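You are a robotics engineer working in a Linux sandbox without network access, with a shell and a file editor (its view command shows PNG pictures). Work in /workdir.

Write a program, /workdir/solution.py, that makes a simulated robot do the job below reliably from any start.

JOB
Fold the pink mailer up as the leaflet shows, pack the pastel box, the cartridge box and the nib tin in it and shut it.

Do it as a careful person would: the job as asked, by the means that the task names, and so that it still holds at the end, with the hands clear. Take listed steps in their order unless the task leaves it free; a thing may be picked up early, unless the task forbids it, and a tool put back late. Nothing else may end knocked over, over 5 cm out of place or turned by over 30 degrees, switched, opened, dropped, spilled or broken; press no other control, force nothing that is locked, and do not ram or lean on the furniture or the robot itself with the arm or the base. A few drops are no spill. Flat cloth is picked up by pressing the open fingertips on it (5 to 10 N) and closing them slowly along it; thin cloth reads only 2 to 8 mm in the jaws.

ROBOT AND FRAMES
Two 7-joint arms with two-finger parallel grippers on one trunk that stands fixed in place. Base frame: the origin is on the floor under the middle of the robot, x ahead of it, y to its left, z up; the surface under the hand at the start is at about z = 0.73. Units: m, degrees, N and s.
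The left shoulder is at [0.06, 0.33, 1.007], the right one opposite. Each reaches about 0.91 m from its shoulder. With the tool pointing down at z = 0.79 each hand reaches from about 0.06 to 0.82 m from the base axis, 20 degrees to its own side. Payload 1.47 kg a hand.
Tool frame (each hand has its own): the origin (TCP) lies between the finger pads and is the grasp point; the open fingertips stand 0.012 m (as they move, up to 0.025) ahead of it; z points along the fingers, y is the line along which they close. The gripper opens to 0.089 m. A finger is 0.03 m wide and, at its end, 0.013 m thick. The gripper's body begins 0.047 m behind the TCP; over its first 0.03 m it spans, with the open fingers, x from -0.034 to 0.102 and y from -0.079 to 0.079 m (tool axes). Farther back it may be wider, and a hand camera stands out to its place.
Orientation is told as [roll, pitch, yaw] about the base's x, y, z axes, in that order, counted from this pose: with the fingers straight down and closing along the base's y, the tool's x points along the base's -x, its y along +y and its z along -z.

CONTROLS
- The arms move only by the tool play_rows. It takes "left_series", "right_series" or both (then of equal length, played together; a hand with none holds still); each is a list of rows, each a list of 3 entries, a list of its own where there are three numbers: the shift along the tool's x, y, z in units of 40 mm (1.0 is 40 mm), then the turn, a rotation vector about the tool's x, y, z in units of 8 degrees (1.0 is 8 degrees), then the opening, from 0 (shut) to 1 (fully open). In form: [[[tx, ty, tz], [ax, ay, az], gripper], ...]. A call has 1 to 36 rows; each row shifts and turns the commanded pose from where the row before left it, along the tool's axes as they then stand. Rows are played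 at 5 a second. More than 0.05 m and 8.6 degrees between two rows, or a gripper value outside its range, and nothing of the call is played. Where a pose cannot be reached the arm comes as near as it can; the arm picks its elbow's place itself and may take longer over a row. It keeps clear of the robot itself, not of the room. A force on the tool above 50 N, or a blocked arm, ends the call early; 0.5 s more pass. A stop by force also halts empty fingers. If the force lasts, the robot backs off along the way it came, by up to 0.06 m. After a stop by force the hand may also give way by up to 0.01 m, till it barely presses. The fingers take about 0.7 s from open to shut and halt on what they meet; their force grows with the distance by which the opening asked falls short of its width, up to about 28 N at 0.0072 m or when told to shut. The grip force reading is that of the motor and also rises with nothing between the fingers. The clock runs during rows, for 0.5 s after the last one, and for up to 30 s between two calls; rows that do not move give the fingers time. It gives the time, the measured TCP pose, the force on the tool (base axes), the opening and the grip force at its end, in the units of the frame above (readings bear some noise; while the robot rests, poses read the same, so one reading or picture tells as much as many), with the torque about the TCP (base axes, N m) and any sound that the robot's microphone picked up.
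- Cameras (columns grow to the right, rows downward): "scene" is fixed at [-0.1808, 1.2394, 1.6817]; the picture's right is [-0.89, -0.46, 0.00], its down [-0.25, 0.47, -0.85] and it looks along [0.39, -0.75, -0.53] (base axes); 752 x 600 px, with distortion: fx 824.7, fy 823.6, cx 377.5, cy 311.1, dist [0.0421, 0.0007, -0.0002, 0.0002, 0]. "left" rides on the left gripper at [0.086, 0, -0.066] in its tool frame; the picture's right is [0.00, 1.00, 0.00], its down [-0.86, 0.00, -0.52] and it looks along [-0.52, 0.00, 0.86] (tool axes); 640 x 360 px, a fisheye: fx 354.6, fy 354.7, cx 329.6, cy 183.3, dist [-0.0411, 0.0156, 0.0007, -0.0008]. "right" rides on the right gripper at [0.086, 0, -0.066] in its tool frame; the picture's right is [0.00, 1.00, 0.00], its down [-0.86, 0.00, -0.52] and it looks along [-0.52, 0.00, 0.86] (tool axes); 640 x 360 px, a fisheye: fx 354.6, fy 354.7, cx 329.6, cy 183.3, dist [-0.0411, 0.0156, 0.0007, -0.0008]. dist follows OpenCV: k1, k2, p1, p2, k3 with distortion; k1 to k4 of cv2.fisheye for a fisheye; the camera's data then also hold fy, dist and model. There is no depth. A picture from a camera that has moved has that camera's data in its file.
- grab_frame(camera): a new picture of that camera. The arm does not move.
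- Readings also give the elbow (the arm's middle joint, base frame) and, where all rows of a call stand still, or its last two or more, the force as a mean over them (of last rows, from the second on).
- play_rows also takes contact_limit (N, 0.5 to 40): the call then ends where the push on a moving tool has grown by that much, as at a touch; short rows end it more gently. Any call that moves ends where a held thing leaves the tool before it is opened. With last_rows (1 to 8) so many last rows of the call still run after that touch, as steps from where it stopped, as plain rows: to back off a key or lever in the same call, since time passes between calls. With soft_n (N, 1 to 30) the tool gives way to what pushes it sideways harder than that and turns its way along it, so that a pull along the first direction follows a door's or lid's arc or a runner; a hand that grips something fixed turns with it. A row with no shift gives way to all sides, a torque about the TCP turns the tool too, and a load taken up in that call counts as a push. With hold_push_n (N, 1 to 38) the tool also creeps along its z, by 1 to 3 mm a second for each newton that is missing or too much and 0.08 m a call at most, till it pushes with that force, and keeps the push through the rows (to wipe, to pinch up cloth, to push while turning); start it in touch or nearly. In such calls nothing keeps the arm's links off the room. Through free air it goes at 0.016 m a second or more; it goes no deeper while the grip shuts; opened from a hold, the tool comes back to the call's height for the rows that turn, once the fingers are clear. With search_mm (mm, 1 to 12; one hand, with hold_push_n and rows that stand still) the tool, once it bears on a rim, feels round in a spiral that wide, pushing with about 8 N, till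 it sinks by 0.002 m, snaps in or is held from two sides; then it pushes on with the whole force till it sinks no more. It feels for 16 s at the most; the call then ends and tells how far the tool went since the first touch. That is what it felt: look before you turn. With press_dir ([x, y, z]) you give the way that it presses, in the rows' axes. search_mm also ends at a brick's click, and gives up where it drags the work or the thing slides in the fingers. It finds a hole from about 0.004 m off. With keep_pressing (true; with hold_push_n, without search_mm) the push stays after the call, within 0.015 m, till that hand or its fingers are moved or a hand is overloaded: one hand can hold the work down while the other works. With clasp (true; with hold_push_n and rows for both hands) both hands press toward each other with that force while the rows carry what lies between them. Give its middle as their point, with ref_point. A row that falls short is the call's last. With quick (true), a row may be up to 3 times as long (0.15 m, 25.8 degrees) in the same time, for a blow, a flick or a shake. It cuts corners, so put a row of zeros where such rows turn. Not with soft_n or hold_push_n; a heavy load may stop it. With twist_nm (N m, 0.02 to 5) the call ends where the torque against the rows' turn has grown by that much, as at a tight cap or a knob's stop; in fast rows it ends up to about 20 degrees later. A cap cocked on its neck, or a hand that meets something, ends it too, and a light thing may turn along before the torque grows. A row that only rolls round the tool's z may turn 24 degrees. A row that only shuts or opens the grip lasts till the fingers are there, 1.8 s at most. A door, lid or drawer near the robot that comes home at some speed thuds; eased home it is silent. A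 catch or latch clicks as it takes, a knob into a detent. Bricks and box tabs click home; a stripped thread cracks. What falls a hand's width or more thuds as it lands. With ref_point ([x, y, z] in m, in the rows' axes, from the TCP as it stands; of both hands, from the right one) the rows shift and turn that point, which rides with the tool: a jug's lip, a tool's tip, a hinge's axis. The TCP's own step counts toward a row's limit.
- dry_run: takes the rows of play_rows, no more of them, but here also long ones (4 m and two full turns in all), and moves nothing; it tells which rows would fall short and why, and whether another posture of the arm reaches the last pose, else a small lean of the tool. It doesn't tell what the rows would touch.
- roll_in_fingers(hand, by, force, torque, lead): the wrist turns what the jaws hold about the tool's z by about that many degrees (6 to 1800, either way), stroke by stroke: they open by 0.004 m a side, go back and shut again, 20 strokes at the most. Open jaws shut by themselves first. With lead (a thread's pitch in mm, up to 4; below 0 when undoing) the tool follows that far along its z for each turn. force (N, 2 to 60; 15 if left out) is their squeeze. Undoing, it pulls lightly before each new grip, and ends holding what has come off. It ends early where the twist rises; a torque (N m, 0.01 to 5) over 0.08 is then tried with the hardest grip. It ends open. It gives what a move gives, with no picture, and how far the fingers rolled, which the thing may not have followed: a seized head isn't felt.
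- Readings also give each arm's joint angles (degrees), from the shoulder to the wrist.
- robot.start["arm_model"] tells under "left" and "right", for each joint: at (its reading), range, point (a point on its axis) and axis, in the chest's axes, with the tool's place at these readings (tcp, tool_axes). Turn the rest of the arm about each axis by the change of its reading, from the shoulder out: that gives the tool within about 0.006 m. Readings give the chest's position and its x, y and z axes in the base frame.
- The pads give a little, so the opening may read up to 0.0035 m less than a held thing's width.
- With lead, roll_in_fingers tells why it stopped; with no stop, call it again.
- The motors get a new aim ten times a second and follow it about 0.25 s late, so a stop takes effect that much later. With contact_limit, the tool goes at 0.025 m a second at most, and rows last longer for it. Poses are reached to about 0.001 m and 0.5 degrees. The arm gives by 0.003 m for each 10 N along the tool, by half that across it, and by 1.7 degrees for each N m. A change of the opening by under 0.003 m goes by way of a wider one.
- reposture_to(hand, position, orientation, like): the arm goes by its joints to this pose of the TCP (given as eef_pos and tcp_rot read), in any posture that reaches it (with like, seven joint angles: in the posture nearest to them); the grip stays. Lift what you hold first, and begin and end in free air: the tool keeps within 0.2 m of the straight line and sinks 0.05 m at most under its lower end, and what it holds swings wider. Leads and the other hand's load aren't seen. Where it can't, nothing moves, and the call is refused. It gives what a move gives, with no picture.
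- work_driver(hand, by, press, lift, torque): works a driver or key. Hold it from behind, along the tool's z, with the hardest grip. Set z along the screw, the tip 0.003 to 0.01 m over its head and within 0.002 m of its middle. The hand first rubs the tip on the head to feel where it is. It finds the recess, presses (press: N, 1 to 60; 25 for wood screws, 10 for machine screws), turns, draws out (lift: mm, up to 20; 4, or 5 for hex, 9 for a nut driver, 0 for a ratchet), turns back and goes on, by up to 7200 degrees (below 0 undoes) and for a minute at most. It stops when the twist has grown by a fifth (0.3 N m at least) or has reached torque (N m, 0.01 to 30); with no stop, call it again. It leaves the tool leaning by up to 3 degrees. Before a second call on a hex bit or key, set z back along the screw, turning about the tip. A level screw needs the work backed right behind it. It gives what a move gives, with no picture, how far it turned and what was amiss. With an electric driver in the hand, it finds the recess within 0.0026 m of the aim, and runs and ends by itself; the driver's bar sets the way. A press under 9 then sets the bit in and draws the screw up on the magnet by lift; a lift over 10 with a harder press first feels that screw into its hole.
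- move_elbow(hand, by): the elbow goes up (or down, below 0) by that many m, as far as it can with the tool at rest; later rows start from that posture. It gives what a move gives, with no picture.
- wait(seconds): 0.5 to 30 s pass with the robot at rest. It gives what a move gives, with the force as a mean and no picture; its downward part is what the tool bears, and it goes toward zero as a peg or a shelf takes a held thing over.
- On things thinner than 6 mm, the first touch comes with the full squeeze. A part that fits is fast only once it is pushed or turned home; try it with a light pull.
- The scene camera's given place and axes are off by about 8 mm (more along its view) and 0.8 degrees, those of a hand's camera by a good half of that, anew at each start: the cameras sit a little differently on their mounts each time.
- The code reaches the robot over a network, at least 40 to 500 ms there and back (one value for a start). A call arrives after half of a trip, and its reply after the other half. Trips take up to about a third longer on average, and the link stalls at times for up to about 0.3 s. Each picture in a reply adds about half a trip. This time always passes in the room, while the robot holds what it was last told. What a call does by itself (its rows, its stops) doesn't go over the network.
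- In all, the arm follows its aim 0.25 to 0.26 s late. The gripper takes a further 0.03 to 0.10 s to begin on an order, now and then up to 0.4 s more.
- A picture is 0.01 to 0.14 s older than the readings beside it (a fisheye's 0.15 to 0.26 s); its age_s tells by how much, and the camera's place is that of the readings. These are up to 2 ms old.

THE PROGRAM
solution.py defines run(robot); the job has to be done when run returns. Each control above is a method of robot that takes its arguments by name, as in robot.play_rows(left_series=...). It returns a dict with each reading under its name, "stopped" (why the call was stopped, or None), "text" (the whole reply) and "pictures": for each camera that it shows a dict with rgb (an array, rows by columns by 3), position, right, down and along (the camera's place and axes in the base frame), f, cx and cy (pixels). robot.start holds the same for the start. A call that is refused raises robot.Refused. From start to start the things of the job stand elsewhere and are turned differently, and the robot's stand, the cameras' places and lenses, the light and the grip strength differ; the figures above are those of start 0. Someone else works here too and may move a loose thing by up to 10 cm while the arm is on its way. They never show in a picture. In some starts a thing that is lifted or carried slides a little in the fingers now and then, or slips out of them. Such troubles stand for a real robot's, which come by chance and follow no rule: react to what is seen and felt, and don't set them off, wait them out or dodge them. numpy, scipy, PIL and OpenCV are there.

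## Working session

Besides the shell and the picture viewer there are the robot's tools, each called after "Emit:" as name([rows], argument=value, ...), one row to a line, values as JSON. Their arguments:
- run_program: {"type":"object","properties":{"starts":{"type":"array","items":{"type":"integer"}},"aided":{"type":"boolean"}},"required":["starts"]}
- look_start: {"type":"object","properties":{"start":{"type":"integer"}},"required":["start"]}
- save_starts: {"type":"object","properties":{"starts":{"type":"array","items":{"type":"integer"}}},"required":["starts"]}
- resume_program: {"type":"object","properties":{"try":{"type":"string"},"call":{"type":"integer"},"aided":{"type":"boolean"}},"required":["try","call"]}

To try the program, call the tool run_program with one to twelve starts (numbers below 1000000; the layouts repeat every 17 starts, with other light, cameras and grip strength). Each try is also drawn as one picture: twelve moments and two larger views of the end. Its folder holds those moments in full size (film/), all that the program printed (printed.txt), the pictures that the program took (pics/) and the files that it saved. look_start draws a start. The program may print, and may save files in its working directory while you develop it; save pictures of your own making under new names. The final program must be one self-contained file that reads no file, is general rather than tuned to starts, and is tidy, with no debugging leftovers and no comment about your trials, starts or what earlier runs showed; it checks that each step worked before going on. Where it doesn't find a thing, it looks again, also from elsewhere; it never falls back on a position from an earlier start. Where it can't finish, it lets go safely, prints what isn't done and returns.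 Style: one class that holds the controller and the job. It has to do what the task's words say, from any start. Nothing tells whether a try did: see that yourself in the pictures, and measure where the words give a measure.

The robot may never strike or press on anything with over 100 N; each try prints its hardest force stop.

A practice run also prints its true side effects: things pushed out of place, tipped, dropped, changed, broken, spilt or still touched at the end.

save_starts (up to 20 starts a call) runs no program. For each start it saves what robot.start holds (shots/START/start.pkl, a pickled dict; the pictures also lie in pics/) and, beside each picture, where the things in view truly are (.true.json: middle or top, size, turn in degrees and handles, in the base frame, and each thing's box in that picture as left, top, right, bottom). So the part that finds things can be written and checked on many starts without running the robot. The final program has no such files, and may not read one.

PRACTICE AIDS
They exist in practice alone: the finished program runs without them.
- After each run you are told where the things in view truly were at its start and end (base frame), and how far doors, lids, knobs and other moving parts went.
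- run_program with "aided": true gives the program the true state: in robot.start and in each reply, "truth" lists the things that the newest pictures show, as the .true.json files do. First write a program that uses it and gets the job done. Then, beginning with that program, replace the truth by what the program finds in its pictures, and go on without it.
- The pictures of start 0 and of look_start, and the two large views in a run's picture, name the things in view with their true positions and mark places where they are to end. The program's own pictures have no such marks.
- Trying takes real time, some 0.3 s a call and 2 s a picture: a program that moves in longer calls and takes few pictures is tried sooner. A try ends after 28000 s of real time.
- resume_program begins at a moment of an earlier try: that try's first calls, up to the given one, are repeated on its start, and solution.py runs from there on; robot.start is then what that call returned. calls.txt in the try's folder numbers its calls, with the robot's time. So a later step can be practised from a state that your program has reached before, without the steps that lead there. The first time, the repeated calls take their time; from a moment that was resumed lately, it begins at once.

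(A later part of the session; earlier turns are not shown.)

```bash
cd /workdir && sed -n 760,1100p job.py
```

```text
                    self.move(hand, held(slide, rise, 3), held(slide, rise), held(slide - 1, rise))
                break
        self.load.pop(hand, None)
        loose = self.aim[hand]._replace(gap=size[1] + 6)
        self.move(hand, loose, loose, loose, shifted(loose, -14 * loose.R[:, 2], 8))

    def clear_site(self):
        """Moves each thing that lies in the way, or lies badly for packing, to where it can wait."""
        for _ in range(12):
            astray = [name for name, frame in self.things.items()
                      if name not in self.parked and (sample_map(self.parking(name, 'left'), flat(frame.origin)) < -8
                                                      or self.packing_grip(name)[2] > 10)]
            if not astray:
                return
            self.park(max(astray, key=lambda name: self.things[name].origin[0]))
        raise RuntimeError('the things could not be cleared out of the way')

    def park(self, name):
        hand, start, goal, grip = self.plan_parking(name)
        size = THINGS[name]
        self.make_way(OTHER[hand])
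        if self.pick(hand, name, start, grip, 120):
            if not self.fly(hand, self.grip_pose(goal, size, grip, size[1] - 12, 22), 90):
                self.set_down(hand, goal, size, grip, 0.5 + abs(grip[2]) / 3)
            seen = self.find_thing([self.snap(hand, self.grip_pose(goal, size, (0, 0, 0), OPEN, 110), 100)], name)
            self.things[name] = seen or self.seek(name, (flat(start.origin) + flat(goal.origin)) / 2)
            if hand == 'left' and np.linalg.norm(self.things[name].origin - goal.origin) < 15:
                self.parked.add(name)

    def stow(self, name, grip, x, rise, slide):
        """Carries the held thing in under the tuck, and sets it down at x."""
        size = THINGS[name]

        def place(x, front):
            return Frame(point(self.box, x, front + size[0] / 2, CARD), self.box.axes @ turn(UP, -90))

        def held(x, front, rise):
            return self.grip_pose(place(x, front), size, grip, size[1] - 12, rise, 20)
        lane = -44 - size[0] / 2
        if not (self.fly('left', held(-235, lane + 14, 75), 90) or
                self.move('left', held(-140, lane, 75), held(x, lane, 75), held(x, -47, 70), held(x, -46, 32), held(x, -35, 22))):
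            self.set_down('left', place(x, -35), size, grip, rise, slide)
        self.leave_box()

    def leave_box(self):
        x, y, z = (tip(self.aim['left']) - self.box.origin) @ self.box.axes
        if abs(x) < 160 and abs(y) < 100:
            self.move('left', *(stance(self.box, spot, -90, (0, -12), self.aim['left'].gap)
                                for spot in ((x, min(y, -25), max(z, 45)), (x, -35, max(z, 80)), (x, -80, 110))))

    def packed_at(self, name):
        """Looks down into the mailer; gives a thing's middle in the mailer's frame, or None if it is not in there."""
        self.steady_box()
        for x, likeness in ((0, 0.78), (-45, 0.6)):
            frame = self.find_thing([self.snap('left', stance(self.box, (x, 10, 205), -90), 205)], name, likeness, CARD)
            if frame:
                middle = (frame.origin - self.box.origin) @ self.box.axes
                return middle if all(abs(middle[:2]) < (66, 36)) else None
        return None

    def drag_back(self, name, x, by):
        """Drags a packed thing by its top, away from the front wall."""
        def finger(rise, step):
            return stance(self.box, (x, -38, CARD + THINGS[name][2] + rise), -90, (0, -12), 0, (0, -15), step)
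        self.fly('left', finger(90, 25), 200)
        self.move('left', finger(14, 20), finger(3, 5), rest=1)
        self.press('left', -UP, 4, most=9)
        self.move('left', shifted(self.aim['left'], (by + 1) * self.box.axes[:, 1], 3), rest=2)
        self.move('left', shifted(self.aim['left'], 10 * UP, 5))
        self.leave_box()

    # Placing the blank

    def leaflet_foot(self):
        """A frame on the foot of what stands behind the blank, x pointing into it, and the blank's outline in that frame."""
        rim = flat(self.box.origin) + flat(self.box.axes[:, 0]) * along_outline(OUTLINE, 4)
        corner = rim[rim.real.argmax()]
        behind = self.blocked & (MAP.real > corner.real - 70) | (MAP.real > corner.real + 100)
        border = MAP[behind.argmax(0), range(MAP_SHAPE[1])][abs(MAP.imag[0] - corner.imag) < 140]
        clear, yaw = max((np.percentile(((border - corner) / flat(heading(yaw))).real, 20), yaw) for yaw in range(-9, 10))
        foot = corner + clear * flat(heading(yaw))
        return inner(self.table, foot.real, foot.imag, yaw), (rim - foot) / flat(heading(yaw))

    def free_blank(self, foot, rim):
        """Pins the blank and eases the leaflet back off its caught corner.

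        Where the leaflet has gone as far as it may, the pinning finger drags both forward for another stroke.
        """
        y, way = rim.imag[rim.real > rim.real.max() - 6].mean(), foot.axes[:, 0]
        back = heading(azimuth((SHOULDER['left'] - point(foot, -260, y, 0)) @ foot.axes))
        lean = np.interp(abs(flat(point(foot, 0, y, 0) - SHOULDER['right'])), (720, 820), (28, 42))

        def on_board(x, step):
            return stance(foot, (x + 30, y, 40), 0, (-lean, -20), part=(15, 0), step=step)
        self.make_way('right')
        self.hold('left', stance(foot, (-260, y, CARD), azimuth(back), 24 * back[:2], 4, 15 * back[:2]), 110, 36)
        self.fly('right', shifted(on_board(-50, 25), 25 * UP), 150)
        x, felt = -16, []
        self.move('right', on_board(x, 10), rest=2)
        for _ in range(200):
            felt.append(-self.force('right') @ way)
            if max(felt) > 8 and max(felt[-5:]) < 5:
                break
            x += np.clip((15 - felt[-1]) / 3, -1, 2.5 if max(felt) < 3 else 1.2)
            if x > 36:
                x = 4
                self.move('right', on_board(x - 4, 5))
                for _ in range(8):
                    self.move('left', shifted(self.aim['left'], -8 * way, 1.5), rest=2)
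                    self.press('left', -UP, 38)
                felt = []
            self.move('right', on_board(x, 2), rest=7)
            self.press('left', -UP, 38)
        self.move('right', shifted(self.aim['right'], 40 * (UP - way), 10))
        self.make_way('right')
        self.let_go('left')

    def choose_site(self):
        """The front wall is to overhang the table's edge; the side flaps need finger room there and farther in."""
        self.room = distances(self.blocked)
        near, far = self.edge + 80, max(480, self.edge + 80)
        rim = -1j * along_outline(OUTLINE, 16)
        swept = np.concatenate([near + rim] + [x + rim[rim.real < 105] for x in np.linspace(near, far, 4)])
        y = max(range(-260, 160, 4), key=lambda y: min(46, self.clearance(swept + 1j * y).min()) - 0.02 * abs(y + 25))
        self.site, self.bench = complex(near + BALANCE.imag, y), complex(far, y)

    def place_blank(self):
        """Pushes the blank to the site, with a look after each push."""
        for _ in range(24):
            self.reckon_room()
            if self.misplacement(*self.balance()) < 14:
                return
            push = self.plan_push()
            require(push, 'no push brings the blank to the front of the table')
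            self.make_way(OTHER[push[0]])
            self.push_blank(*push)
            self.track_blank()
        raise RuntimeError('the blank did not come to the front of the table')

    def track_blank(self):
        middle = self.balance()[0]
        hand = min(HANDS, key=lambda hand: abs(middle - flat(SHOULDER[hand])))
        pictures = [self.overlook(hand, middle)]
        share, doubt = self.fit([(self.search(pictures, [(*self.box.origin[:2], azimuth(self.box.axes[:, 0]))]), pictures)])
        if share < 0.8 or doubt > 2:
            self.calibrate(500 - 65j, 300)

    def clearance(self, spots):
        """How far spots of the table (complex numbers) are from things that must not be touched."""
        return sample_map(self.room, spots)

    def misplacement(self, middle, yaw):
        return np.hypot(abs(middle - self.site), 200 * np.angle(np.exp(1j * (yaw + np.pi / 2))))

    def balance(self):
        return complex(*point(self.box, 0, BALANCE.imag, 0)[:2]), np.radians(azimuth(self.box.axes[:, 0]))

    def plan_push(self):
        """The first push (hand, number, length) of a short series that brings the blank to the work site."""
        spot, inward, direction, curve = (v[None, :, None] for v in pushes())
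        lengths = vec(0, 8, 16, 28, 44, 62, 82, 104, 128, 154, 182)
        rim = along_outline(OUTLINE, 24) - BALANCE
        middle, yaw = (np.array([v]) for v in self.balance())
        first, best = None, (np.inf, None)
        for depth in range(1, 8):
            middles, yaws = pushed(middle[:, None, None], yaw[:, None, None], direction, curve, lengths)
            spin = np.exp(1j * yaws)
            finger = middles + spin * (spot - BALANCE - 14 * inward * (lengths == 0))
            room = self.clearance(middles[..., None] + spin[..., None] * rim).min(-1)
            free = (room >= np.minimum(room[..., :1], 14)) & (middles.real > self.edge + 70)
            free &= (self.clearance(finger) > 30) & (finger.real > max(self.edge, 240))
            reach = [abs(finger - complex(*SHOULDER[hand][:2])) for hand in HANDS]
            able = [np.logical_and.accumulate(free & (r > 240) & (r < 750), -1) for r in reach]
            cost = np.where((able[0] | able[1]) & (lengths > 0), self.misplacement(middles, yaws), np.inf).ravel()
            order = np.argsort(cost)[:np.isfinite(cost).sum()]
            if not len(order):
                break
            middles, yaws = middles.ravel()[order], yaws.ravel()[order]
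            grain = max(6, min(30, cost[order[0]] / 4))
            cells = np.round(np.c_[middles.real, middles.imag, 150 * yaws] / grain)
            keep = np.sort(np.unique(cells, axis=0, return_index=True)[1])[:70]
            parent, number, length = np.unravel_index(order[keep], finger.shape)
            if first is None:
                left = able[0] & (~able[1] | (reach[0] < reach[1]))
                first = np.c_[~left[parent, number, length], number, lengths[length]]
            else:
                first = first[parent]
            middle, yaw = middles[keep], yaws[keep]
            score = max(cost[order[0]], 8) + 6 * depth
            if score < best[0]:
                best = score, first[0]
            if cost[order[0]] < 12:
                break
        return None if best[1] is None else (HANDS[int(best[1][0])], int(best[1][1]), best[1][2])

    def push_blank(self, hand, number, length):
        spot, inward, direction, curve = (v[number] for v in pushes())
        middles, yaws = pushed(*self.balance(), direction, curve, np.linspace(0, length, int(length // 30) + 2))
        track = middles + np.exp(1j * yaws) * (spot - BALANCE)
        track = np.r_[track[0] - 14 * inward * np.exp(1j * yaws[0]), track]
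        half = len(track) // 2
        outward = np.angle(track[half] - complex(*SHOULDER[hand][:2]), True)

        def awkward(flip):
            camera = np.degrees(yaws) + flip
            lens = track[1:] + 100 * np.exp(1j * np.radians(camera))
            crowded = (self.clearance(lens) < 10) & (cos(camera) > 0.3) | (lens.real < 200)
            return abs(wrap(camera[half] - outward)) + 200 * crowded.any()
        cameras = np.degrees(np.r_[yaws[0], yaws]) + min((0, 180), key=awkward)
        back = flat(SHOULDER[hand]) - track
        leans = np.degrees(max(0, abs(back).max() - 690) / 295) * back / abs(back)
        poses = [stance(self.table, (z.real, z.imag, 13 * sin(abs(lean))), camera, (lean.real, lean.imag))
                 for z, camera, lean in zip(track, cameras, leans)]
        self.fly(hand, shifted(poses[0], 20 * UP), 100, cameras[half] - cameras[0])
        if not self.move(hand, *self.land(hand, poses[0], 3)):
            self.press(hand, -UP, 6)
            sunk = self.aim[hand].p - poses[0].p
            self.move(hand, *(shifted(pose, sunk, 6.5) for pose in poses[1:]))
        end = self.measured(hand)._replace(gap=0)
        reached = abs(track[1:] - flat(end.p)).argmin()
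        spin = np.exp(1j * yaws[reached])
        away, origin = -6 * inward * spin, middles[reached] - BALANCE * spin
        self.move(hand, shifted(end, vec(away.real, away.imag, 1), 4), shifted(end, vec(away.real, away.imag, 25)))
        self.box = inner(self.table, origin.real, origin.imag, np.angle(spin, True))

    # Folding

    def half(self, hand):
        """The mailer's frame, mirrored so that +x is this hand's side."""
        return Frame(self.box.origin, self.box.axes @ np.diag([SIDE[hand], 1, 1]))

    def meet_edge(self, hand, pose, outward, newtons, height, on_table=True):
        """Brings a finger down beside a flat flap and leans it on the flap's edge; gives the aim's offset."""
        beside = shifted(pose, 8 * outward)
        self.fly(hand, shifted(beside, 20 * UP), height)
        self.move(hand, *self.land(hand, beside, 1), rest=2)
        self.move(hand, shifted(self.aim[hand], -6 * outward, 4), shifted(self.aim[hand], -11 * outward, 2), rest=2)
        for _ in range(5):
            felt = self.force(hand)
            rise = np.clip((felt[2] - 2.5) / 6, -1, 1) * on_table
            advance = np.clip((newtons - felt @ outward) / 1.8, -3, 5)
            if abs(rise) < 0.35 and abs(advance) < 0.8:
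                break
            self.move(hand, shifted(self.aim[hand], rise * UP - advance * outward, 2), rest=2)
        return (self.aim[hand].p - pose.p) @ outward, (self.aim[hand].p - pose.p)[2]

    def pin_floor(self, hand, x=46, y=-4, lean=(15, -5), gap=4):
        self.hold(hand, stance(self.half(hand), (x, y, CARD), 0, lean, gap, (15, 0)), 110)

    def let_go(self, hand):
        """Takes a pinning finger off the card and the hand out of the way."""
        pose = self.measured(hand)._replace(gap=self.aim[hand].gap)
        self.move(hand, shifted(pose, 3 * UP, 4), shifted(pose, -100 * pose.R[:, 2]))
        self.busy.discard(hand)

    def raise_front(self, hand):
        hinge = inner(self.half(hand), 30, -49, -90)

        def pad(angle, depth, length=55):
            lean = np.interp(angle, (20, 70), (8, 3))
            x, _, z = on_flap(angle, length, depth)
            return stance(hinge, (x, 0, z), 90, (lean, 0), OPEN, (OPEN / 2, 0), 14)
        short, _ = self.meet_edge(hand, pad(0, 6), hinge.axes[:, 0], 5, 100, False)
        self.move(hand, *(pad(angle, 7, 55 + short) for angle in (3, 8, 15, 23, 32)), pad(45, 7, 55 + short / 2),
                  pad(58, 7), pad(70, 8), pad(80, 10), *(pad(angle, 11) for angle in range(90, 151, 10)),
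                  shifted(pad(150, 11), hinge.axes @ vec(-2, 0, -5), 4))
        self.dwell(30)
        self.move(hand, *(pad(angle, 11) for angle in (135, 120, 105, 90)), pad(78, 5), shifted(pad(72, 0), 30 * UP))
        self.folds.update({'front wall': 90, 'left front ear': -18, 'right front ear': -18})

    def pinch_ear(self, hand):
        """Lifts a back ear by its edge and takes it between the fingers; tells whether it is there."""
        hinge = inner(self.half(hand), 85, 71, 0)

        def pad(angle, depth, gap=56, back=0, length=45):
            return stance(hinge, on_flap(angle, length, depth), 90, (gap / 16, back), gap, (gap / 2, 0), 14)
        short, low = self.meet_edge(hand, pad(0, CARD / 2), hinge.axes[:, 0], 7, 100)
        self.move(hand, *(pad(angle, CARD / 2 - low, length=45 + short) for angle in (1, 3, 6, 10, 15, 20, 26, 32, 39, 46)),
                  pad(58, 4.5, length=45 + short / 2), pad(70, 8), pad(80, 14), pad(88, 22, back=15), pad(88, 26, back=30))
        if self.force(hand)[2] > 8:
            self.move(hand, shifted(self.aim[hand], 60 * UP))
            return False
        grip = stance(hinge, (0, 0, 20), 90, (0, 30))
        self.move(hand, *(pad(88, 26, gap, 30) for gap in (40, 25, 12)), grip, rest=4)
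        return CARD / 2 < self.measured(hand).gap < 2 * CARD

    def crank_back(self, hand, *stops):
        """Turns the back wall by its pinched ear, through these angles of the wall and the ear."""
        hinge, crease = inner(self.half(hand), 85, 71, 0), inner(self.half(hand), 85, 49, 90)
        grip = stance(hinge, (0, 0, 20), 90, (0, 30))
        wall, ear = np.array(stops).T
        marks = np.r_[0, np.cumsum(np.hypot(np.diff(wall), np.diff(ear)))]
        self.move(hand, *(swung(swung(grip, hinge, np.interp(mark, marks, ear) - 90), crease, np.interp(mark, marks, wall))
                          for mark in np.linspace(0, marks[-1], int(marks[-1] // 7) + 2)[1:]), swing=7.5, rest=1)

    def release_ear(self, hand):
        loose = self.aim[hand]._replace(gap=30)
        clear = shifted(loose, -50 * loose.R[:, 2])
        self.move(hand, loose, loose, loose, clear, shifted(clear, self.half(hand).axes @ vec(70, 0, 190), 45))
        self.home(hand, stance(self.half(hand), (250, 0, 230), 0, gap=30))

    def slide_box(self, hand, goal):
        """Drags the box by its front wall to another place."""
        def grip(frame, gap, z=22):
            return stance(frame, (30 * SIDE[hand], -49, z), 90 - 90 * SIDE[hand], gap=gap, step=14)
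        self.fly(hand, shifted(grip(self.box, 50, 70), -6 * self.box.axes[:, 1]), 110)
        self.move(hand, grip(self.box, 50), grip(self.box, 20), grip(self.box, 0), rest=4)
        self.move(hand, grip(goal, 0), rest=2)
        self.move(hand, grip(goal, 44), grip(goal, 44), grip(goal, 44), grip(goal, 44, 90))
        self.box = goal

    def fold_back_ear(self, hand):
        """Swings a back ear in till it nearly lies on its wall."""
        def finger(x, y, z=24):
            return stance(self.half(hand), (x + 14, y, z), 0, (26, -27), step=14)
        self.fly(hand, finger(150, 92), 110)
        sweep = (122, 92), (120, 60), (114, 42), (105, 31), (93, 23), (80, 18), (68, 20), (59, 26), (56, 30)
        self.move(hand, *(finger(*stop) for stop in sweep))
        self.dwell(6)
        self.move(hand, finger(59, 21, 26), finger(68, 12, 30), finger(82, 6, 36), finger(104, 6, 44), finger(140, 0, 60))
        self.folds.update({hand + ' back ear': 84, 'back wall': 78})

    def fold_front_ear(self, hand):
        """Swings a front ear in with one finger, while the other backs its wall."""
        half = self.half(hand)

        def jaws(x, inside, outside, z=22):
            return stance(half, (85 + x, -49 - (inside + outside) / 2, z), 0, gap=outside - inside, step=14)
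        self.fly(hand, jaws(33, 47, 97, 50), 100)
        self.move(hand, *(jaws(*stop) for stop in ((33, 47, 97), (33, 5, 55), (31, -12, 38), (22, -24, 26), (5, -27, 23),
                                                   (-10, -24, 10), (-20, -17, 3), (-24, -10, 1))), rest=3)
        self.move(hand, *(jaws(*stop) for stop in ((-20, -19, 1), (-8, -26, 1), (8, -28, 2), (25, -28, 6), (50, -28, 10))))
        self.folds[hand + ' front ear'] = 90

    def raise_side(self, hand):
        """Stands the inner wall up by its edge, then lifts the outer wall by the fold between the two."""
        half = self.half(hand)
        top, foot, inward = inner(half, 146.5, -5, 0), inner(half, 88, -5, 0), -half.axes[:, 0]
        arc = (1, 3, 6, 10, 15, 20, 26, 32, 39, 46)

        def finger(hinge, spot, lean=0, step=12):
```

```bash
cd /workdir && sed -n 1100,1460p job.py
```

```text
        def finger(hinge, spot, lean=0, step=12):
            return stance(hinge, spot, 0, (lean, 0), 0, (-15, 0), step)
        short, low = self.meet_edge(hand, finger(top, on_flap(0, 59, CARD / 2)), -inward, 9, 110)
        self.move(hand, *(finger(top, on_flap(angle, 59 + short, CARD / 2 - low)) for angle in arc),
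                  *(finger(top, on_flap(*stop)) for stop in ((58, 56, 4), (70, 57, 14), (80, 57, 30))),
                  finger(foot, (68, 0, 8)), finger(foot, (68, 0, low + 1), step=2.5), finger(foot, (59, 0, low + 1), step=3), rest=1)
        self.press(hand, inward, 10, 0.45, 6)
        reach = (foot.origin - tip(self.aim[hand])) @ inward - 15
        self.move(hand, *(finger(foot, on_flap(angle, reach, CARD / 2 - low)) for angle in arc),
                  *(finger(foot, on_flap(*stop)) for stop in ((56, 55, 4), (66, 56, 7), (76, 56, 10), (84, 56, 12))), rest=1)
        self.move(hand, finger(half, (165, -5, 42), step=20), finger(half, (215, -15, 110), step=40))
        self.folds.update({hand + ' outer wall': 40, hand + ' wall top': 12, hand + ' inner wall': 68})

    def square_back(self, hand):
        """Pushes the back wall inward, by the lid's top, till its ears stand on the floor."""
        def behind(y, z):
            return stance(self.half(hand), (0, y, z), 0, (12, -10), part=(0, -14), step=14)
        self.fly(hand, behind(112, 215), 215)
        self.move(hand, behind(112, 180), behind(26, 180), rest=8)
        self.move(hand, behind(80, 180), behind(80, 215))
        self.fly(hand, stance(self.half(hand), (170, -20, 215), 0), 215)
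        self.folds.update({'back wall': 88, 'lid': 1})

    def square_ends(self, hand):
        """Pushes both the back and the front wall inward, since a raised ear keeps a side wall from latching."""
        def before(y, z):
            return stance(self.half(hand), (35, y, z), 0, part=(0, 12), step=8)
        self.square_back(hand)
        self.fly(hand, before(-86, 70), 150)
        self.move(hand, before(-86, 40), before(-46, 40))
        self.dwell(12)
        self.move(hand, before(-70, 42), before(-70, 150)._replace(step=30))
        self.folds['front wall'] = 84

    def unclamp(self, hand):
        pose = self.measured(hand)._replace(gap=24)
        self.move(hand, pose._replace(gap=0, step=4), pose, pose, pose, shifted(pose, 70 * UP),
                  shifted(pose, self.half(hand).axes @ vec(110, 0, 100), 40))
        self.busy.discard(hand)

    def jaws(self, hand, x, y, z, gap, lean=0, step=10):
        """The slanted jaws over a side wall, told by the inner fingertip."""
        half = self.half(hand)
        pose = stance(half, (x, y, z), 90, (0, -np.interp(lean, (0, 20), (42, 36))), gap, (-gap / 2, 0))
        return swung(pose, Frame(point(half, x, y, z), half.axes), -lean, step)

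    def astride(self, hand, z, gap, step=10):
        return self.jaws(hand, 85.5 - gap / 2, 28, z, gap, step=step)

    def roll_side(self, hand):
        """Sweeps the inner wall over with one finger, while the other comes down behind the outer wall."""
        self.fly(hand, self.jaws(hand, 180, 4, 76, 54, 32), 110)
        sweep = ((140, 4, 76, 54, 32), (112, 4, 84, 54, 32), (68, 4, 86, 54, 32), (53, 4, 72, 50, 22), (50, 6, 56, 45, 10),
                 (51, 12, 46, 40))
        self.move(hand, *(self.jaws(hand, *stop) for stop in sweep), rest=1)

    def latch_side(self, hand):
        """Squeezes both walls upright, then presses on the fold with the palm till the tab snaps into its slot."""
        half = self.half(hand)
        self.roll_side(hand)
        self.move(hand, *(self.jaws(hand, 91 - gap, 28, 29, gap) for gap in (29, 24, 20, 16)), self.astride(hand, 29, 11),
                  self.astride(hand, 29, 2), rest=3)
        self.move(hand, *[self.astride(hand, 29, 8.5)] * 3)
        clicks = self.clicks
        for z in (13, 10, 7, 4, 2, 0):
            self.move(hand, self.jaws(hand, 80, 28, z, 8.5, step=2.5), rest=1)
            if self.clicks > clicks or self.force(hand)[2] > 40:
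                break
        self.move(hand, self.astride(hand, 22, 24), self.astride(hand, 30, 24), self.jaws(hand, 74, -10, 105, 24, step=25),
                  self.jaws(hand, 180, -20, 200, 24, step=45))
        self.home(hand, stance(half, (250, 0, 230), 0, gap=24))
        self.folds.update(zip((hand + ' outer wall', hand + ' wall top', hand + ' inner wall'),
                              (90, 83, 97) if self.clicks > clicks else (55, 37, 73)))

    def hold_side(self, hand):
        """Holds the box by a finished side wall."""
        self.busy.add(hand)
        def jaws(z, gap, step=14):
            return stance(self.half(hand), (84.5, -22, z), -90, (0, -14), gap, step=step)
        self.fly(hand, shifted(jaws(100, 34), 110 * self.half(hand).axes[:, 0]), 110)
        self.move(hand, jaws(80, 34, 35), jaws(30, 34), jaws(30, 20), jaws(30, 0), rest=3)
        self.move(hand, jaws(28, 0, 2))
        require(abs(self.measured(hand).gap - 9.5) < 3, f'the {hand} wall is not in the fingers')

    def lid(self, hand):
        """The frame of the standing lid: z runs up from the foot of the back wall, y points out of its back."""
        half = self.half(hand)
        return Frame(point(half, 0, 49, CARD / 2), half.axes @ turn((1, 0, 0), -LID_LEAN))

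    def from_side(self, hand, camera):
        """Lays the tool over, beside the lid."""
        self.home(hand, stance(self.half(hand), (240, 40, 230), camera))
        self.move(hand, stance(self.lid(hand), (170, -8, 180), camera, (78, 0), 44), swing=12, quick=True)

    def fold_tuck(self, hand):
        """Rolls the tuck flap over by its side edge: not far, since its spring is what holds the lid shut."""
        lid = self.lid(hand)
        crease = Frame(point(lid, 0, CARD / 2, 149.5), lid.axes[:, [2, 0, 1]] * (1, 1, -1))

        def jaws(x, gap, angle, y=0):
            return swung(stance(lid, (x, y, 176.5), 0, (78, 0), gap), crease, angle)
        for y in (-9, -30, 12):
            self.move(hand, jaws(130, 76, 0, y), jaws(100, 76, 0, y), jaws(54, 76, 0, y), jaws(54, 48, 0, y), jaws(54, 20, 0, y / 2),
                      jaws(54, 0, 0), rest=4)
            if self.measured(hand).gap > CARD / 2:
                break
            self.move(hand, jaws(130, 0, 0))
        require(self.measured(hand).gap > CARD / 2, 'the tuck flap is not in the fingers')
        self.move(hand, *(jaws(54, 0, angle) for angle in range(7, 113, 7)), swing=7.5, rest=1)
        self.move(hand, jaws(54, 0, 70), *[jaws(54, 24, 62)] * 2, jaws(135, 24, 62), swing=7.5)
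        self.move(hand, *(stance(lid, (170, 0, 170), camera, (78, 0), 24, step=40) for camera in (0, 90, 180)), swing=20, quick=True)
        self.folds['tuck'] = 58

    def fold_wing(self, hand):
        """Sweeps a wing round with the front finger, then squeezes it flat against the lid."""
        lid = self.lid(hand)

        def jaws(x, y, gap=0, z=96):
            return stance(lid, (77.3 + x, y + 7 + gap / 2, z), 180, (78, 0), gap, step=10)
        sweep = ((33, -15), (29, -35), (20, -40), (10, -40), (8, -40, 20), (8, -40, 38), (-8, -40, 38), (-22, -34, 30), (-30, -26, 21),
                 (-30, -16, 10), (-30, -8.3))
        for _ in range(3):
            self.move(hand, jaws(90, 10)._replace(step=25), jaws(34, 10)._replace(step=25))
            self.move(hand, *(jaws(*stop) for stop in sweep), rest=6)
            doubled = self.measured(hand).gap > 1.7 * CARD
            self.move(hand, jaws(-28, -24, 20), jaws(-10, -36, 32), jaws(30, -36, 32), jaws(90, -36, 32, 130)._replace(step=25))
            if doubled:
                self.folds[hand + ' wing'] = 94
                return
        raise RuntimeError(f'the {hand} wing would not fold')

    def stand_up(self, hand):
        self.move(hand, stance(self.lid(hand), (190, 0, 200), 180, (78, 0), self.aim[hand].gap))
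        self.home(hand, stance(self.half(hand), (250, 0, 230), 0))

    def pin_side(self, hand):
        """Holds the box down by the top of a side wall, clear of the lid's way."""
        self.hold(hand, stance(self.half(hand), (88.5, 0, 57.5), 0, (20, 0), 56, (-9, 0)), 190, 26)

    def shut_lid(self, hand):
        """The back finger pushes the lid down; on the way the front one bends the tuck in past the front wall.

        Tells whether the lid went right down.
        """
        half = self.half(hand)

        def on_lid(angle, off=0):
            return complex(48, 56.3) + complex(52.5, -CARD / 2 - off) * np.exp(1j * np.radians(90 + angle))

        def jaws(angle, lean, gap, off=0, step=8):
            back = on_lid(angle, off)
            return stance(half, (25, back.real, back.imag), 0, (-3, -lean), gap, (0, gap / 2), step)

        def astride(angle, fold):
            span = (42 + complex(28, -CARD / 2) * np.exp(1j * np.radians(fold)) + CARD / 2 * 1j) * np.exp(1j * np.radians(angle - 90))
            return jaws(angle, np.angle(span, True), abs(span))
        start = jaws(-6, -20, 86, 14)
        self.fly(hand, shifted(start, -60 * start.R[:, 2]), 210)
        self.move(hand, start._replace(step=20), *(jaws(angle, -20, 86) for angle in (-4, 10, 24)), jaws(38, -27, 86),
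                  jaws(52, -30, 86), jaws(52, -26, 62), rest=3)
        self.move(hand, *(astride(*stop) for stop in ((52, 58), (52, 72), (52, 86), (53, 100), (55, 108))), rest=2)
        self.move(hand, astride(62, 110), astride(70, 110), rest=1)
        self.move(hand, jaws(71, 11, 50), jaws(76, 0, 58), jaws(84, -8, 62), jaws(90, -8, 62, step=4), rest=1)
        self.press(hand, -UP, 8)
        down = tip(self.measured(hand))[2] < self.table.origin[2] + 64

        def front(y, z, step):
            return stance(half, (25, y, z), 0, (-3, -14), 62, (0, -31), step)
        self.move(hand, jaws(90, -8, 62, 5, 4), front(-72, 60, 10), front(-70, 47, 6), front(-50.5, 47, 4), rest=1)
        self.move(hand, front(-62, 52, 6), front(-62, 130, 25))
        self.folds.update({'lid': 90, 'tuck': 88, 'front wall': 89, 'back wall': 90})
        return down

    # The job

    def attempt(self, hand, action, crease, least, y=-70, remedy=None):
        """Repeats a fold till the pictures show its crease at the least angle or more."""
        for again in range(4):
            if again and remedy:
                remedy(hand)
            action(hand)
            self.locate(hand, [crease], y)
            if self.folds[crease] >= least:
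                return
        raise RuntimeError(f'the {crease} would not stay folded')

    def bring_box(self, x):
        goal = inner(self.table, x, self.bench.imag, -90)
        for _ in range(3):
            if np.linalg.norm(goal.origin - self.box.origin) < 25 and abs(wrap(azimuth(self.box.axes[:, 0]) + 90)) < 5:
                return
            self.slide_box('right', goal)
            self.locate('right')
        raise RuntimeError('the mailer could not be slid to where the hands have room')

    def prepare(self):
        for tries in range(4):
            self.survey()
            foot, rim = self.leaflet_foot()
            if rim.real.max() < 8:
                break
            require(tries < 3, 'the blank is caught under the leaflet')
            self.free_blank(foot, rim)
        self.choose_site()
        self.clear_site()
        self.place_blank()
        self.calibrate(self.site, 220)
        for hand in HANDS:
            self.limber(hand, 40)

    def fold_front(self):
        self.locate('right')
        self.pin_floor('left', 59, 25, (24, 5), 12)
        self.locate('right')
        self.attempt('right', self.raise_front, 'front wall', 78)
        self.let_go('left')
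        self.locate('left')
        self.bring_box(min(self.bench.real, self.edge + 160))

    def fold_back(self):
        self.pin_floor('left', 59, 25, (24, 5), 12)
        for tries in range(3):
            self.locate('right')
            if self.pinch_ear('right'):
                break
            self.release_ear('right')
            require(tries < 2, 'the back wall could not be taken by its ear')
        self.let_go('left')
        self.hold('left', stance(self.half('left'), (172, 0, CARD), 0, (12, 0)), 110)
        self.crank_back('right', (0, 90), (45, 90), (70, 50), (85, 0), (100, -22), (125, -32), (157, -37))
        self.dwell(28)
        self.crank_back('right', (157, -37), (125, -30), (100, -12), (94, -5))
        self.release_ear('right')
        self.folds.update({'back wall': 88, 'lid': 0, 'right back ear': -6, 'left back ear': -18})
        self.locate('right', ['back wall'])
        require(self.folds['back wall'] > 70, 'the back wall would not stay up')
        self.let_go('left')
        self.locate('left')
        self.bring_box(self.bench.real)

    def fold_ears(self, hand):
        self.pin_floor(OTHER[hand])
        self.locate(hand)
        self.attempt(hand, self.fold_back_ear, hand + ' back ear', 65)
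        self.attempt(hand, self.fold_front_ear, hand + ' front ear', 65, 40)
        if hand == 'right':
            self.let_go('left')
            self.locate('left')

    def fold_side(self, hand):
        if hand == 'left':
            self.square_back(hand)
        else:
            self.pin_floor('left')
        self.locate(hand)
        self.attempt(hand, self.raise_side, hand + ' outer wall', 22)
        self.attempt(hand, self.latch_side, hand + ' outer wall', 78, remedy=self.square_ends)
        self.let_go(OTHER[hand])
        self.locate(OTHER[hand])

    def fold_lid_flaps(self):
        for hand in HANDS:
            self.hold_side(OTHER[hand])
            self.locate(hand)
            self.from_side(hand, 0 if hand == 'left' else 180)
            if hand == 'left':
                self.fold_tuck(hand)
            self.fold_wing(hand)
            self.unclamp(OTHER[hand])
            self.stand_up(hand)
            self.locate(hand)

    def steady_box(self, hand='left'):
        """Makes sure that the other hand holds the mailer down, and that its place is known."""
        holder = OTHER[hand]
        if holder in self.busy and self.force(holder)[2] < 12:
            self.let_go(holder)
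        if holder not in self.busy:
            self.locate(hand)
            self.pin_side(holder)
            self.locate(hand)

    def pack_thing(self, name, x, rise, slide=0):
        """Sets a thing into the mailer, clear of the tuck flap's way; gives the x of its left side there."""
        length, width, _ = THINGS[name]
        for _ in range(6):
            self.steady_box()
            self.reckon_room(name)
            frame, grip, _ = self.packing_grip(name)
            if not self.pick('left', name, frame, grip, 185):
                continue
            self.stow(name, grip, x, rise, slide)
            middle = self.packed_at(name)
            for _ in range(2):
                if middle is not None and middle[1] - length / 2 < -39:
                    self.drag_back(name, middle[0], length / 2 - 33 - middle[1])
                    middle = self.packed_at(name)
            if middle is not None:
                del self.things[name]
                return middle[0] - width / 2
            self.things[name] = self.seek(name, flat(point(self.box, -200, 0, 0)))
        raise RuntimeError(f'the {name} could not be packed')

    def pack(self):
        """Lays the things side by side, clear of the wings' way.

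        The fingers have no room between them, so they stay above the neighbour: the pastel box pushes the cartridge box
        to the right with its lower edge.
        """
        x = min(self.pack_thing('cartridge box', 20, 0.5), 4) - 30
        side = self.pack_thing('pastel box', x, 11, 3 - x)
        self.pack_thing('nib tin', max(side - 23, -46), 13.5, 2.5)

    def shut(self):
        hand = 'left' if abs(flat(self.box.origin - SHOULDER['left'])) < 595 else 'right'
        if hand in self.busy:
            self.locate(OTHER[hand])
            self.let_go(hand)
        for _ in range(3):
            self.steady_box(hand)
            self.locate(hand)
            down = self.shut_lid(hand)
            self.let_go(OTHER[hand])
            self.locate(OTHER[hand], ['lid'])
            if self.folds['lid'] > 60:
                break
        require(down and self.folds['lid'] > 80, 'the lid would not shut')

    def steps(self):
        return [('laying the blank out', self.prepare), ('the front wall', self.fold_front), ('the back wall', self.fold_back),
                ('the right ears', self.fold_ears, 'right'), ('the left ears', self.fold_ears, 'left'),
                ('the left wall', self.fold_side, 'left'), ('the right wall', self.fold_side, 'right'),
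                ('the tuck flap and wings', self.fold_lid_flaps), ('packing', self.pack), ('shutting the lid', self.shut)]

    def withdraw(self):
        """Sets down what is held, opens the fingers and draws both hands back."""
        for hand in HANDS:
            if self.load.pop(hand, None):
                self.move(hand, shifted(self.aim[hand], -140 * UP, 5), contact_limit=5)
            pose = self.measured(hand)
            pose = pose._replace(gap=min(OPEN, pose.gap + 14))
            if tip(pose)[2] < self.table.origin[2] + 200:
                self.move(hand, pose, pose, shifted(pose, -100 * pose.R[:, 2], 15))

    def work(self):
        steps = self.steps()
        for number, (_, step, *arguments) in enumerate(steps):
            try:
                step(*arguments)
            except (RuntimeError, self.robot.Refused) as trouble:
                self.withdraw()
                print(f'Stopped: {trouble}. Not done: {", ".join(step[0] for step in steps[number:])}.')
                return
        print('The mailer is folded, packed and shut.')


def run(robot):
    MailerJob(robot).work()
```

```bash
cd /workdir && cat dev.py t15.py t16.py lg.sh
```

```text
import os,sys,pickle,time,traceback
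from job import *
np.set_printoptions(precision=1,suppress=True,linewidth=200)
PIV={'front wall':(0,-49),'back wall':(0,49),'right outer wall':(88,0),'left outer wall':(-88,0)}
FLATPIV={'lid':((0,104),['back wall']),'tuck':((0,198.5),['back wall','lid']),'right inner wall':((150,0),['right outer wall']),'left inner wall':((-150,0),['left outer wall'])}
def plain(v):
    if isinstance(v,dict): return {k:plain(x) for k,x in v.items()}
    if isinstance(v,list): return [plain(x) for x in v]
    return tuple(v) if isinstance(v,Frame) else v
def pack_state(v):
    if isinstance(v,dict): return {k:pack_state(x) for k,x in v.items()}
    return ['@',type(v).__name__,*v] if isinstance(v,(Frame,Pose)) else v
def unpack_state(v):
    if isinstance(v,dict): return {k:unpack_state(x) for k,x in v.items()}
    return {'Frame':Frame,'Pose':Pose}[v[1]](*v[2:]) if isinstance(v,list) and v and isinstance(v[0],str) and v[0]=='@' else v
def pl(b): return np.r_[b.origin[:2],azimuth(b.axes[:,0])]
def ab(k): return ''.join(w[0] for w in k.split()) if 'wing' not in k else k[0]+'wi'
def tidy(T): return {t['name'].replace('pink mailer ','').replace('lid wing','wing').replace('tuck flap','tuck'):t for t in T}
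def true_box(t):
    m=t.get('pink mailer')
    if not m: return None
    A=[(0,0)];Bp=[m['centre'][:2]]
    for k,v in PIV.items():
        if k in t: A.append(v); Bp.append(t[k]['pivot'][:2])
    for k,(v,pre) in FLATPIV.items():
        if k in t and all(p in t and abs(t[p]['now'])<4 for p in pre): A.append(v); Bp.append(t[k]['pivot'][:2])
    A=np.array(A,float); Bp=1000*np.array(Bp); a=A-A.mean(0); b=Bp-Bp.mean(0)
    y0=np.radians(m['yaw']); W=2*60**2
    yaw=np.degrees(np.arctan2((a[:,0]*b[:,1]-a[:,1]*b[:,0]).sum()+W*np.sin(y0),(a*b).sum()+W*np.cos(y0)))
    return Frame(vec(*(Bp.mean(0)-turn(UP,yaw)[:2,:2]@A.mean(0)),730),turn(UP,yaw))
JOBLINES=sys._getframe().f_lineno-24
def caller():
    f=sys._getframe(2); n=[]
    while f and len(n)<3:
        if f.f_code.co_name not in ('send','move','run','attempt','<module>','<listcomp>','<genexpr>','go','locate','snap','picture') and ('job' in f.f_code.co_filename or 'solution' in f.f_code.co_filename and f.f_lineno<JOBLINES): n.append('%s:%d'%(f.f_code.co_name,f.f_lineno))
        f=f.f_back
    return '<'.join(n[:2])
class Spy:
    def __init__(s,robot): s.r=robot; s.n=0; s.start=robot.start; s.Refused=robot.Refused; s.last=None
    def __getattr__(s,k):
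        def call(**kw):
            s.n+=1; s.last=getattr(s.r,k)(**kw); return s.last
        return call
class Dev(MailerJob):
    OVERRIDE=False; FINE=False
    def __init__(s,robot):
        if 'left_eef_pos' not in robot.start: robot.start=robot.wait(seconds=0.5)
        super().__init__(Spy(robot)); s.stage=0; s.truth={}; s.looks=[]; s.wall=time.time()
        best=None
        for f in (os.listdir('/workdir/aims') if s.reply['time']>0 else []):
            if not f.startswith('k'): continue
            v=np.array(f[1:-4].split('_'),float)
            d=np.abs(v[1:]-s.key()[1:]).max()+abs(v[0]-s.key()[0])*0.3
            if d<3 and (best is None or d<best[0]): best=(d,f)
        if best and s.reply['time']>0:
            s.__dict__.update(unpack_state(pickle.load(open('/workdir/aims/'+best[1],'rb')))); s.robot.n=s.calls; print('restored %.1f'%best[0],s.stage)
    def key(s): return np.r_[s.reply['time'],[1000*v for h in HANDS for v in s.reply[h+'_eef_pos']]]
    def say(s,*a): print(*a,file=open('log.txt','a'))
    def mark(s,tag):
        s.reply=s.robot.wait(seconds=0.5); s.calls=s.robot.n
        pickle.dump(pack_state({k:v for k,v in s.__dict__.items() if k not in('robot','reply','looks','wall','debug','room')}),open('/workdir/aims/k'+'_'.join('%.1f'%v for v in s.key())+'.pkl','wb'))
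        s.say('MARK',tag,'call',s.robot.n,'t',s.reply['time'],'wall %.0f'%(time.time()-s.wall))
    def log(s,h,trouble=None):
        notes=' '.join(l for l in s.reply['text'].split('\n') if l and not l.startswith(('time','left_','right_','chest','left joints','right joints','stops so far')))
        c=caller()
        if trouble or 'sound' in notes or 'click' in notes or 'heard' in notes: s.say('! ',s.robot.n,h,c,notes[:200])
        m=s.measured(h); a=s.aim[h]; F=s.box or s.table
        s.say(f'  {s.robot.n} {h[0]} t={s.reply["time"]:.0f} {c} tip={(tip(m)-F.origin)@F.axes} err={(m.p-a.p)@F.axes} F={s.force(h)@F.axes} gap={m.gap:.1f} q={[round(v) for v in s.reply[h+"_joint angles"]]} el={1000*s.reply[h+"_elbow"][2]:.0f} oF={s.force(OTHER[h])@F.axes}')
    def send(s,h,path,**kw):
        if s.FINE and 'shut_lid' in caller() and 'fly' not in caller() and len(path)>4:
            for k in range(0,len(path),4):
                t=super().send(h,path[k:k+4],**kw); s.log(h,t)
                if t:
                    s.reply['text']=re.sub(r'row (\d+)',lambda m:'row %d'%(int(m[1])+k),s.reply['text']); return t
                if 'shut_lid' in caller() and tip(s.aim[h])[2]<730+125: s.peek('lid',('right',))
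            return t
        t=super().send(h,path,**kw); s.log(h,t); return t
    def home(s,h,p): super().home(h,p); s.log(h,s.reply['stopped'])
    def picture(s,h):
        p=super().picture(h); s.truth=tidy(s.robot.last.get('truth',[]))
        s.looks.append(dict(n=s.robot.n,hand=h,box=s.box,folds=dict(s.folds),mount=s.mount,wood=dict(s.wood),truth=s.truth,by=caller(),things=dict(s.things)))
        pickle.dump(plain(s.looks),open('looks.pkl','wb')); return p
    def peek(s,tag,cams=('scene',)):
        t={}
        for c in cams: t.update(tidy(s.robot.grab_frame(camera=c).get('truth',[])))
        b=true_box(t); m=t.get('pink mailer',{})
        for k,pan in (('back wall','lid'),):
            if k not in t and pan in t and b: v=(1000*vec(*t[pan]['pivot'])-b.origin)@b.axes; t[k]={'now':np.degrees(np.arctan2(v[2]-1.3,v[1]-49))}
        l='PEEK %d %s %s tilt %s '%(s.robot.n,tag,b and pl(b),m.get('tilt'))+' '.join('%s=%.0f'%(ab(k),t[k]['now']) for k in PANELS if abs(t.get(k,{}).get('now',0))>2)
        s.say(l)
    def fit(s,sittings,*a,**kw):
        q=super().fit(sittings,*a,**kw); t=true_box(s.truth)
        e=np.r_[(s.box.origin-t.origin)@t.axes[:,:2],wrap(pl(s.box)[2]-pl(t)[2])] if t else None
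        ang=' '.join('%s=%s/%s'%(ab(k),'%.0f'%s.folds[k] if k in s.folds else '','%.0f'%s.truth[k]['now'] if k in s.truth else '') for k in PANELS if k in s.folds or abs(s.truth.get(k,{}).get('now',0))>2)
        s.say('SEE',s.robot.n,sittings[-1][1][-1].hand[0],caller(),pl(s.box),'err',e,'q=%.2f/%.1f'%q,ang)
        return q
    def locate(s,h,*a,**kw):
        try: super().locate(h,*a,**kw)
        except RuntimeError:
            if not(s.OVERRIDE and s.truth): raise
            s.say('!  LOST')
        t=true_box(s.truth)
        if s.OVERRIDE and t:
            if np.linalg.norm(s.box.origin-t.origin)>4 or abs(wrap(pl(s.box)[2]-pl(t)[2]))>2.5: s.say('!  OVERRIDE'); s.box=t
            for k,v in s.truth.items():
                if k in s.folds and abs(s.folds[k]-v['now'])>18: s.say('!  FOLD',k,round(s.folds[k]),v['now']); s.folds[k]=v['now']
    def set_down(s,h,frame,size,grip,*a):
        t=tidy(s.robot.grab_frame(camera=h).get('truth',[])) if s.truth else {}
        for k in THINGS:
            if THINGS[k]==size and k in t:
                m=s.measured(h); want=s.grip_pose(frame,size,grip,size[1]-12)
                s.say('INHAND',s.robot.n,k,'off',((1000*vec(*t[k]['centre'])-m.p)@m.R-(point(frame,0,0,size[2]/2)-want.p)@want.R),'yaw',round(wrap(2*(t[k]['yaw']-azimuth(frame.axes[:,0])))/2),'tilt',t[k]['tilt'])
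        super().set_down(h,frame,size,grip,*a)
    def find_thing(s,pictures,name,*a):
        f=super().find_thing(pictures,name,*a); t=s.truth.get(name)
        if 'packed_at' in caller() and s.truth: s.say('ALL',*['%s %s yaw %.0f tilt %s;'%(k[:3],(1000*vec(*s.truth[k]['centre'])-s.box.origin)@s.box.axes,wrap(2*(s.truth[k]['yaw']-pl(s.box)[2]-90))/2,s.truth[k]['tilt']) for k in THINGS if k in s.truth and np.linalg.norm(1000*vec(*s.truth[k]['centre'])-s.box.origin)<100])
        s.say('THING',s.robot.n,name,caller(),f and pl(f),'%.2f'%s.debug,t and (t['centre'],t['yaw'],t['tilt'])); return f
    def push_blank(s,*a):
        super().push_blank(*a); s.say('PUSH',a,pl(s.box))
    def go(s,until=99):
        S=s.steps()
        try:
            while s.stage<min(until,len(S)):
                _,f,*a=S[s.stage]; f(*a); s.stage+=1; s.mark('after %s %s'%(f.__name__,a))
            s.peek('end',('scene','right')); print('DONE',s.stage)
        except Exception as e:
            s.say('! ',traceback.format_exc()); print('FAILED',S[s.stage][0],repr(e)[:200]); s.robot.grab_frame(camera='scene'); s.withdraw()
from dev import *
FOOT={16:714,3:754,5:866}
class T(Dev):
    def tell(s,tag='',cams=('scene',)):
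        t={}
        for c in cams: t.update(tidy(s.robot.grab_frame(camera=c)['truth']))
        b=true_box(t); l=t.get('mailer leaflet'); c=None; o=None
        if b: rim=flat(b.origin)+flat(b.axes[:,0])*along_outline(OUTLINE,3); c=np.round(rim[rim.real.argmax()])
        if b and l: o=round(((rim-1000*complex(*l['centre'][:2]))/flat(heading(l['yaw']+90))).real.max()+99,1)
        s.say('TRUE',tag,'t=%.0f'%s.reply['time'],b and pl(b),c,t.get('pink mailer',{}).get('foot_top_z'),l and (l['centre'][:2],l['yaw']),'overlap',o,'L',tip(s.measured('left')),s.force('left'),'R',tip(s.measured('right')),s.force('right'))
        return b,l
    def test(s):
        for h in HANDS: s.make_way(h)
        s.box,l=s.tell(); assert s.box
        foot={555:714,592:754,637:866}[min((555,592,637),key=lambda x:abs(x-s.box.origin[0]))]
        rim=flat(s.box.origin)+flat(s.box.axes[:,0])*along_outline(OUTLINE,3); corner=rim[rim.real>rim.real.max()-6].mean()
        spots=np.array([flat(point(s.box,x,y,0)) for x in range(-70,71,5) for y in range(-34,35,4)])
        pin=spots[(abs(spots.imag-corner.imag)+0.2*abs(corner.real-spots.real-230)).argmin()]
        out=azimuth(SHOULDER['left']-vec(pin.real,pin.imag,0)); lean=24
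        s.hold('left',stance(s.table,(pin.real,pin.imag,CARD),out,lean*heading(out)[:2],4,15*heading(out)[:2]),110,38)
        s.box=s.tell('pinned')[0] or s.box
        rim=flat(s.box.origin)+flat(s.box.axes[:,0])*along_outline(OUTLINE,3); corner=rim[rim.real>rim.real.max()-6].mean()
        way=(corner-pin)/abs(corner-pin); z=40
        face=pin+way*(foot+z*0.754-pin.real)/way.real; out=-135; lean=np.interp(abs(face-flat(SHOULDER['right'])),(700,880),(25,42))
        s.say('TRUE plan',pin,corner,face,lean)
        pose=stance(s.table,(face.real,face.imag,z),out,lean*heading(out)[:2])
        way=vec(way.real,way.imag,0)
        s.fly('right',shifted(pose,-45*way+25*UP),150)
        s.move('right',shifted(pose,-22*way,10),rest=1)
        gone=-22
        for k in range(24):
            push=-s.force('right')@way
            gone+=np.clip((22-push)/3,-2,4)
            s.move('right',shifted(pose,gone*way,2),rest=3)
            if k%2: s.tell('%.0f'%gone)
            if (tip(s.measured('right'))-tip(pose))@way>30: break
        s.move('right',shifted(pose,-40*way+40*UP,10)); s.make_way('right'); s.let_go('left'); s.make_way('left'); s.tell('end',('scene','right'))
from t15 import *
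class U(T):
    on=False
    def send(s,h,path,**kw):
        t=super().send(h,path,**kw)
        if s.on and (h=='left' and 'free_blank' in caller().split('<')[0]):
            s.k+=1
            if s.k%2==0: s.tell()
            if s.k>40: s.on=False; raise RuntimeError('enough')
        return t
    def test(s):
        s.survey(); foot,rim=s.leaflet_foot(); s.say('TRUE foot',pl(foot),rim.real.max().round(1))
        s.on=True; s.k=0
        try: s.free_blank(foot,rim)
        except RuntimeError as e:
            print(e); s.busy.discard('right'); s.move('right',shifted(s.aim['right'],vec(-40,0,40),10)); s.let_go('left')
        s.on=False
        s.make_way('left'); s.make_way('right'); s.tell('end',('scene','right'))
#!/bin/bash
# lg.sh RUNDIR [all]
f=$(ls -d /workdir/runs/$1*)
for d in $f; do echo "== $d"; if [ -z "$2" ]; then grep -v "^  " $d/log.txt | grep -v "let_go.*left the tool" | cut -c1-250; else cut -c1-230 $d/log.txt | sed -e 's/ el=[0-9]*//' | awk "/$2/,/${3:-ZZZ}/"; fi; done
```

```bash
cd /workdir && ls shots | head -30; ls shots/16 shots/16/pics; cat shots/16/pics/*scene.true.json | head -60; ls runs | tail -30
```

```text
0
1
10
11
12
13
14
15
16
2
3
4
5
6
7
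8
9
shots/16:
pics
start.pkl

shots/16/pics:
000_left.json
000_left.png
000_left.true.json
000_right.json
000_right.png
000_right.true.json
000_scene.json
000_scene.png
000_scene.true.json
{"time_s": 0.0, "things": [{"name": "pink mailer", "centre": [0.555, -0.184, 0.733], "size": [0.176, 0.098, 0.003], "yaw": 45.0, "tilt": 1, "foot_top_z": [0.73, 0.736], "box": [321, 296, 412, 340]}, {"name": "pastel box", "centre": [0.329, 0.118, 0.739], "size": [0.078, 0.05, 0.018], "yaw": 135.0, "tilt": 0, "foot_top_z": [0.73, 0.748], "box": [400, 408, 444, 449]}, {"name": "pink mailer inside", "top": [0.552, -0.181, 0.734], "size": [0.132, 0.071], "yaw": 45.0}, {"name": "cartridge box", "centre": [0.324, -0.17, 0.738], "size": [0.058, 0.04, 0.017], "yaw": 38.0, "tilt": 0, "foot_top_z": [0.73, 0.747], "box": [450, 331, 483, 353]}, {"name": "nib tin", "centre": [0.509, 0.168, 0.738], "size": [0.06, 0.036, 0.017], "yaw": 154.0, "tilt": 0, "foot_top_z": [0.73, 0.747], "box": [304, 407, 338, 436]}, {"name": "pink mailer left wall top", "centre": [0.452, -0.288, 0.733], "moves": "turns", "axis": [-0.71, 0.7, -0.02], "pivot": [0.454, -0.286, 0.733], "now": -0.1, "shut_open": [90.0, 0.0], "box": [415, 291, 436, 314]}, {"name": "pink mailer left inner wall", "centre": [0.43, -0.31, 0.733], "handles": [[0.417, -0.324, 0.733]], "moves": "turns", "axis": [-0.71, 0.7, -0.02], "pivot": [0.449, -0.291, 0.733], "now": 0.2, "shut_open": [90.0, 0.0], "box": [418, 286, 456, 314]}, {"name": "pink mailer left outer wall", "centre": [0.473, -0.266, 0.733], "moves": "turns", "axis": [-0.71, 0.7, -0.02], "pivot": [0.493, -0.247, 0.733], "now": -0.1, "shut_open": [90.0, 0.0], "box": [393, 290, 435, 320]}, {"name": "pink mailer left front ear", "centre": [0.534, -0.312, 0.735], "handles": [[0.52, -0.321, 0.735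]], "moves": "turns", "axis": [-0.71, 0.7, -0.02], "pivot": [0.55, -0.298, 0.735], "now": -0.1, "shut_open": [90.0, 0.0], "box": [382, 283, 407, 296]}, {"name": "teal art marker cap", "centre": [0.42, 0.239, 0.74], "size": [0.018, 0.019, 0.042], "yaw": 82.0, "tilt": 90, "foot_top_z": [0.73, 0.749], "box": [338, 451, 363, 468]}, {"name": "pink mailer left back ear", "centre": [0.427, -0.207, 0.732], "handles": [[0.418, -0.221, 0.732]], "moves": "turns", "axis": [-0.71, 0.7, -0.01], "pivot": [0.44, -0.19, 0.732], "now": 0.4, "shut_open": [90.0, 0.0], "box": [412, 316, 436, 333]}, {"name": "yellow art marker cap", "centre": [0.328, 0.236, 0.74], "size": [0.018, 0.019, 0.042], "yaw": 102.0, "tilt": 90, "foot_top_z": [0.73, 0.749], "box": [387, 466, 413, 479]}, {"name": "orange art marker cap", "centre": [0.436, 0.291, 0.74], "size": [0.018, 0.019, 0.042], "yaw": 89.0, "tilt": 90, "foot_top_z": [0.73, 0.749], "box": [317, 469, 343, 486]}, {"name": "pink mailer front wall", "centre": [0.609, -0.237, 0.735], "moves": "turns", "axis": [-0.7, -0.71, 0.0], "pivot": [0.589, -0.218, 0.734], "now": -0.1, "shut_open": [90.0, 0.0], "box": [313, 285, 392, 314]}, {"name": "pink mailer left lid wing", "centre": [0.379, -0.146, 0.732], "handles": [[0.359, -0.152, 0.732]], "moves": "turns", "axis": [-0.71, 0.7, 0.0], "pivot": [0.394, -0.134, 0.732], "now": 0.6, "shut_open": [90.0, 0.0], "box": [420, 334, 454, 358]}, {"name": "album spacer", "centre": [0.414, -0.495, 0.747], "size": [0.17, 0.015, 0.003], "yaw": -90.0, "tilt": 0, "foot_top_z": [0.746, 0.749], "box": [454, 240, 478, 275]}]}134_start78
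134_start80
134_start81
134_start83
135_start78
136_start78
137_start78
137_start85
137_start86
138_start103
138_start86
139_start16
139_start3
140_start16
140_start3
141_start16
142_start206
142_start208
142_start210
142_start212
142_start213
142_start215
142_start218
143_start206
143_start211
143_start213
143_start214
143_start216
143_start217
143_start219
```

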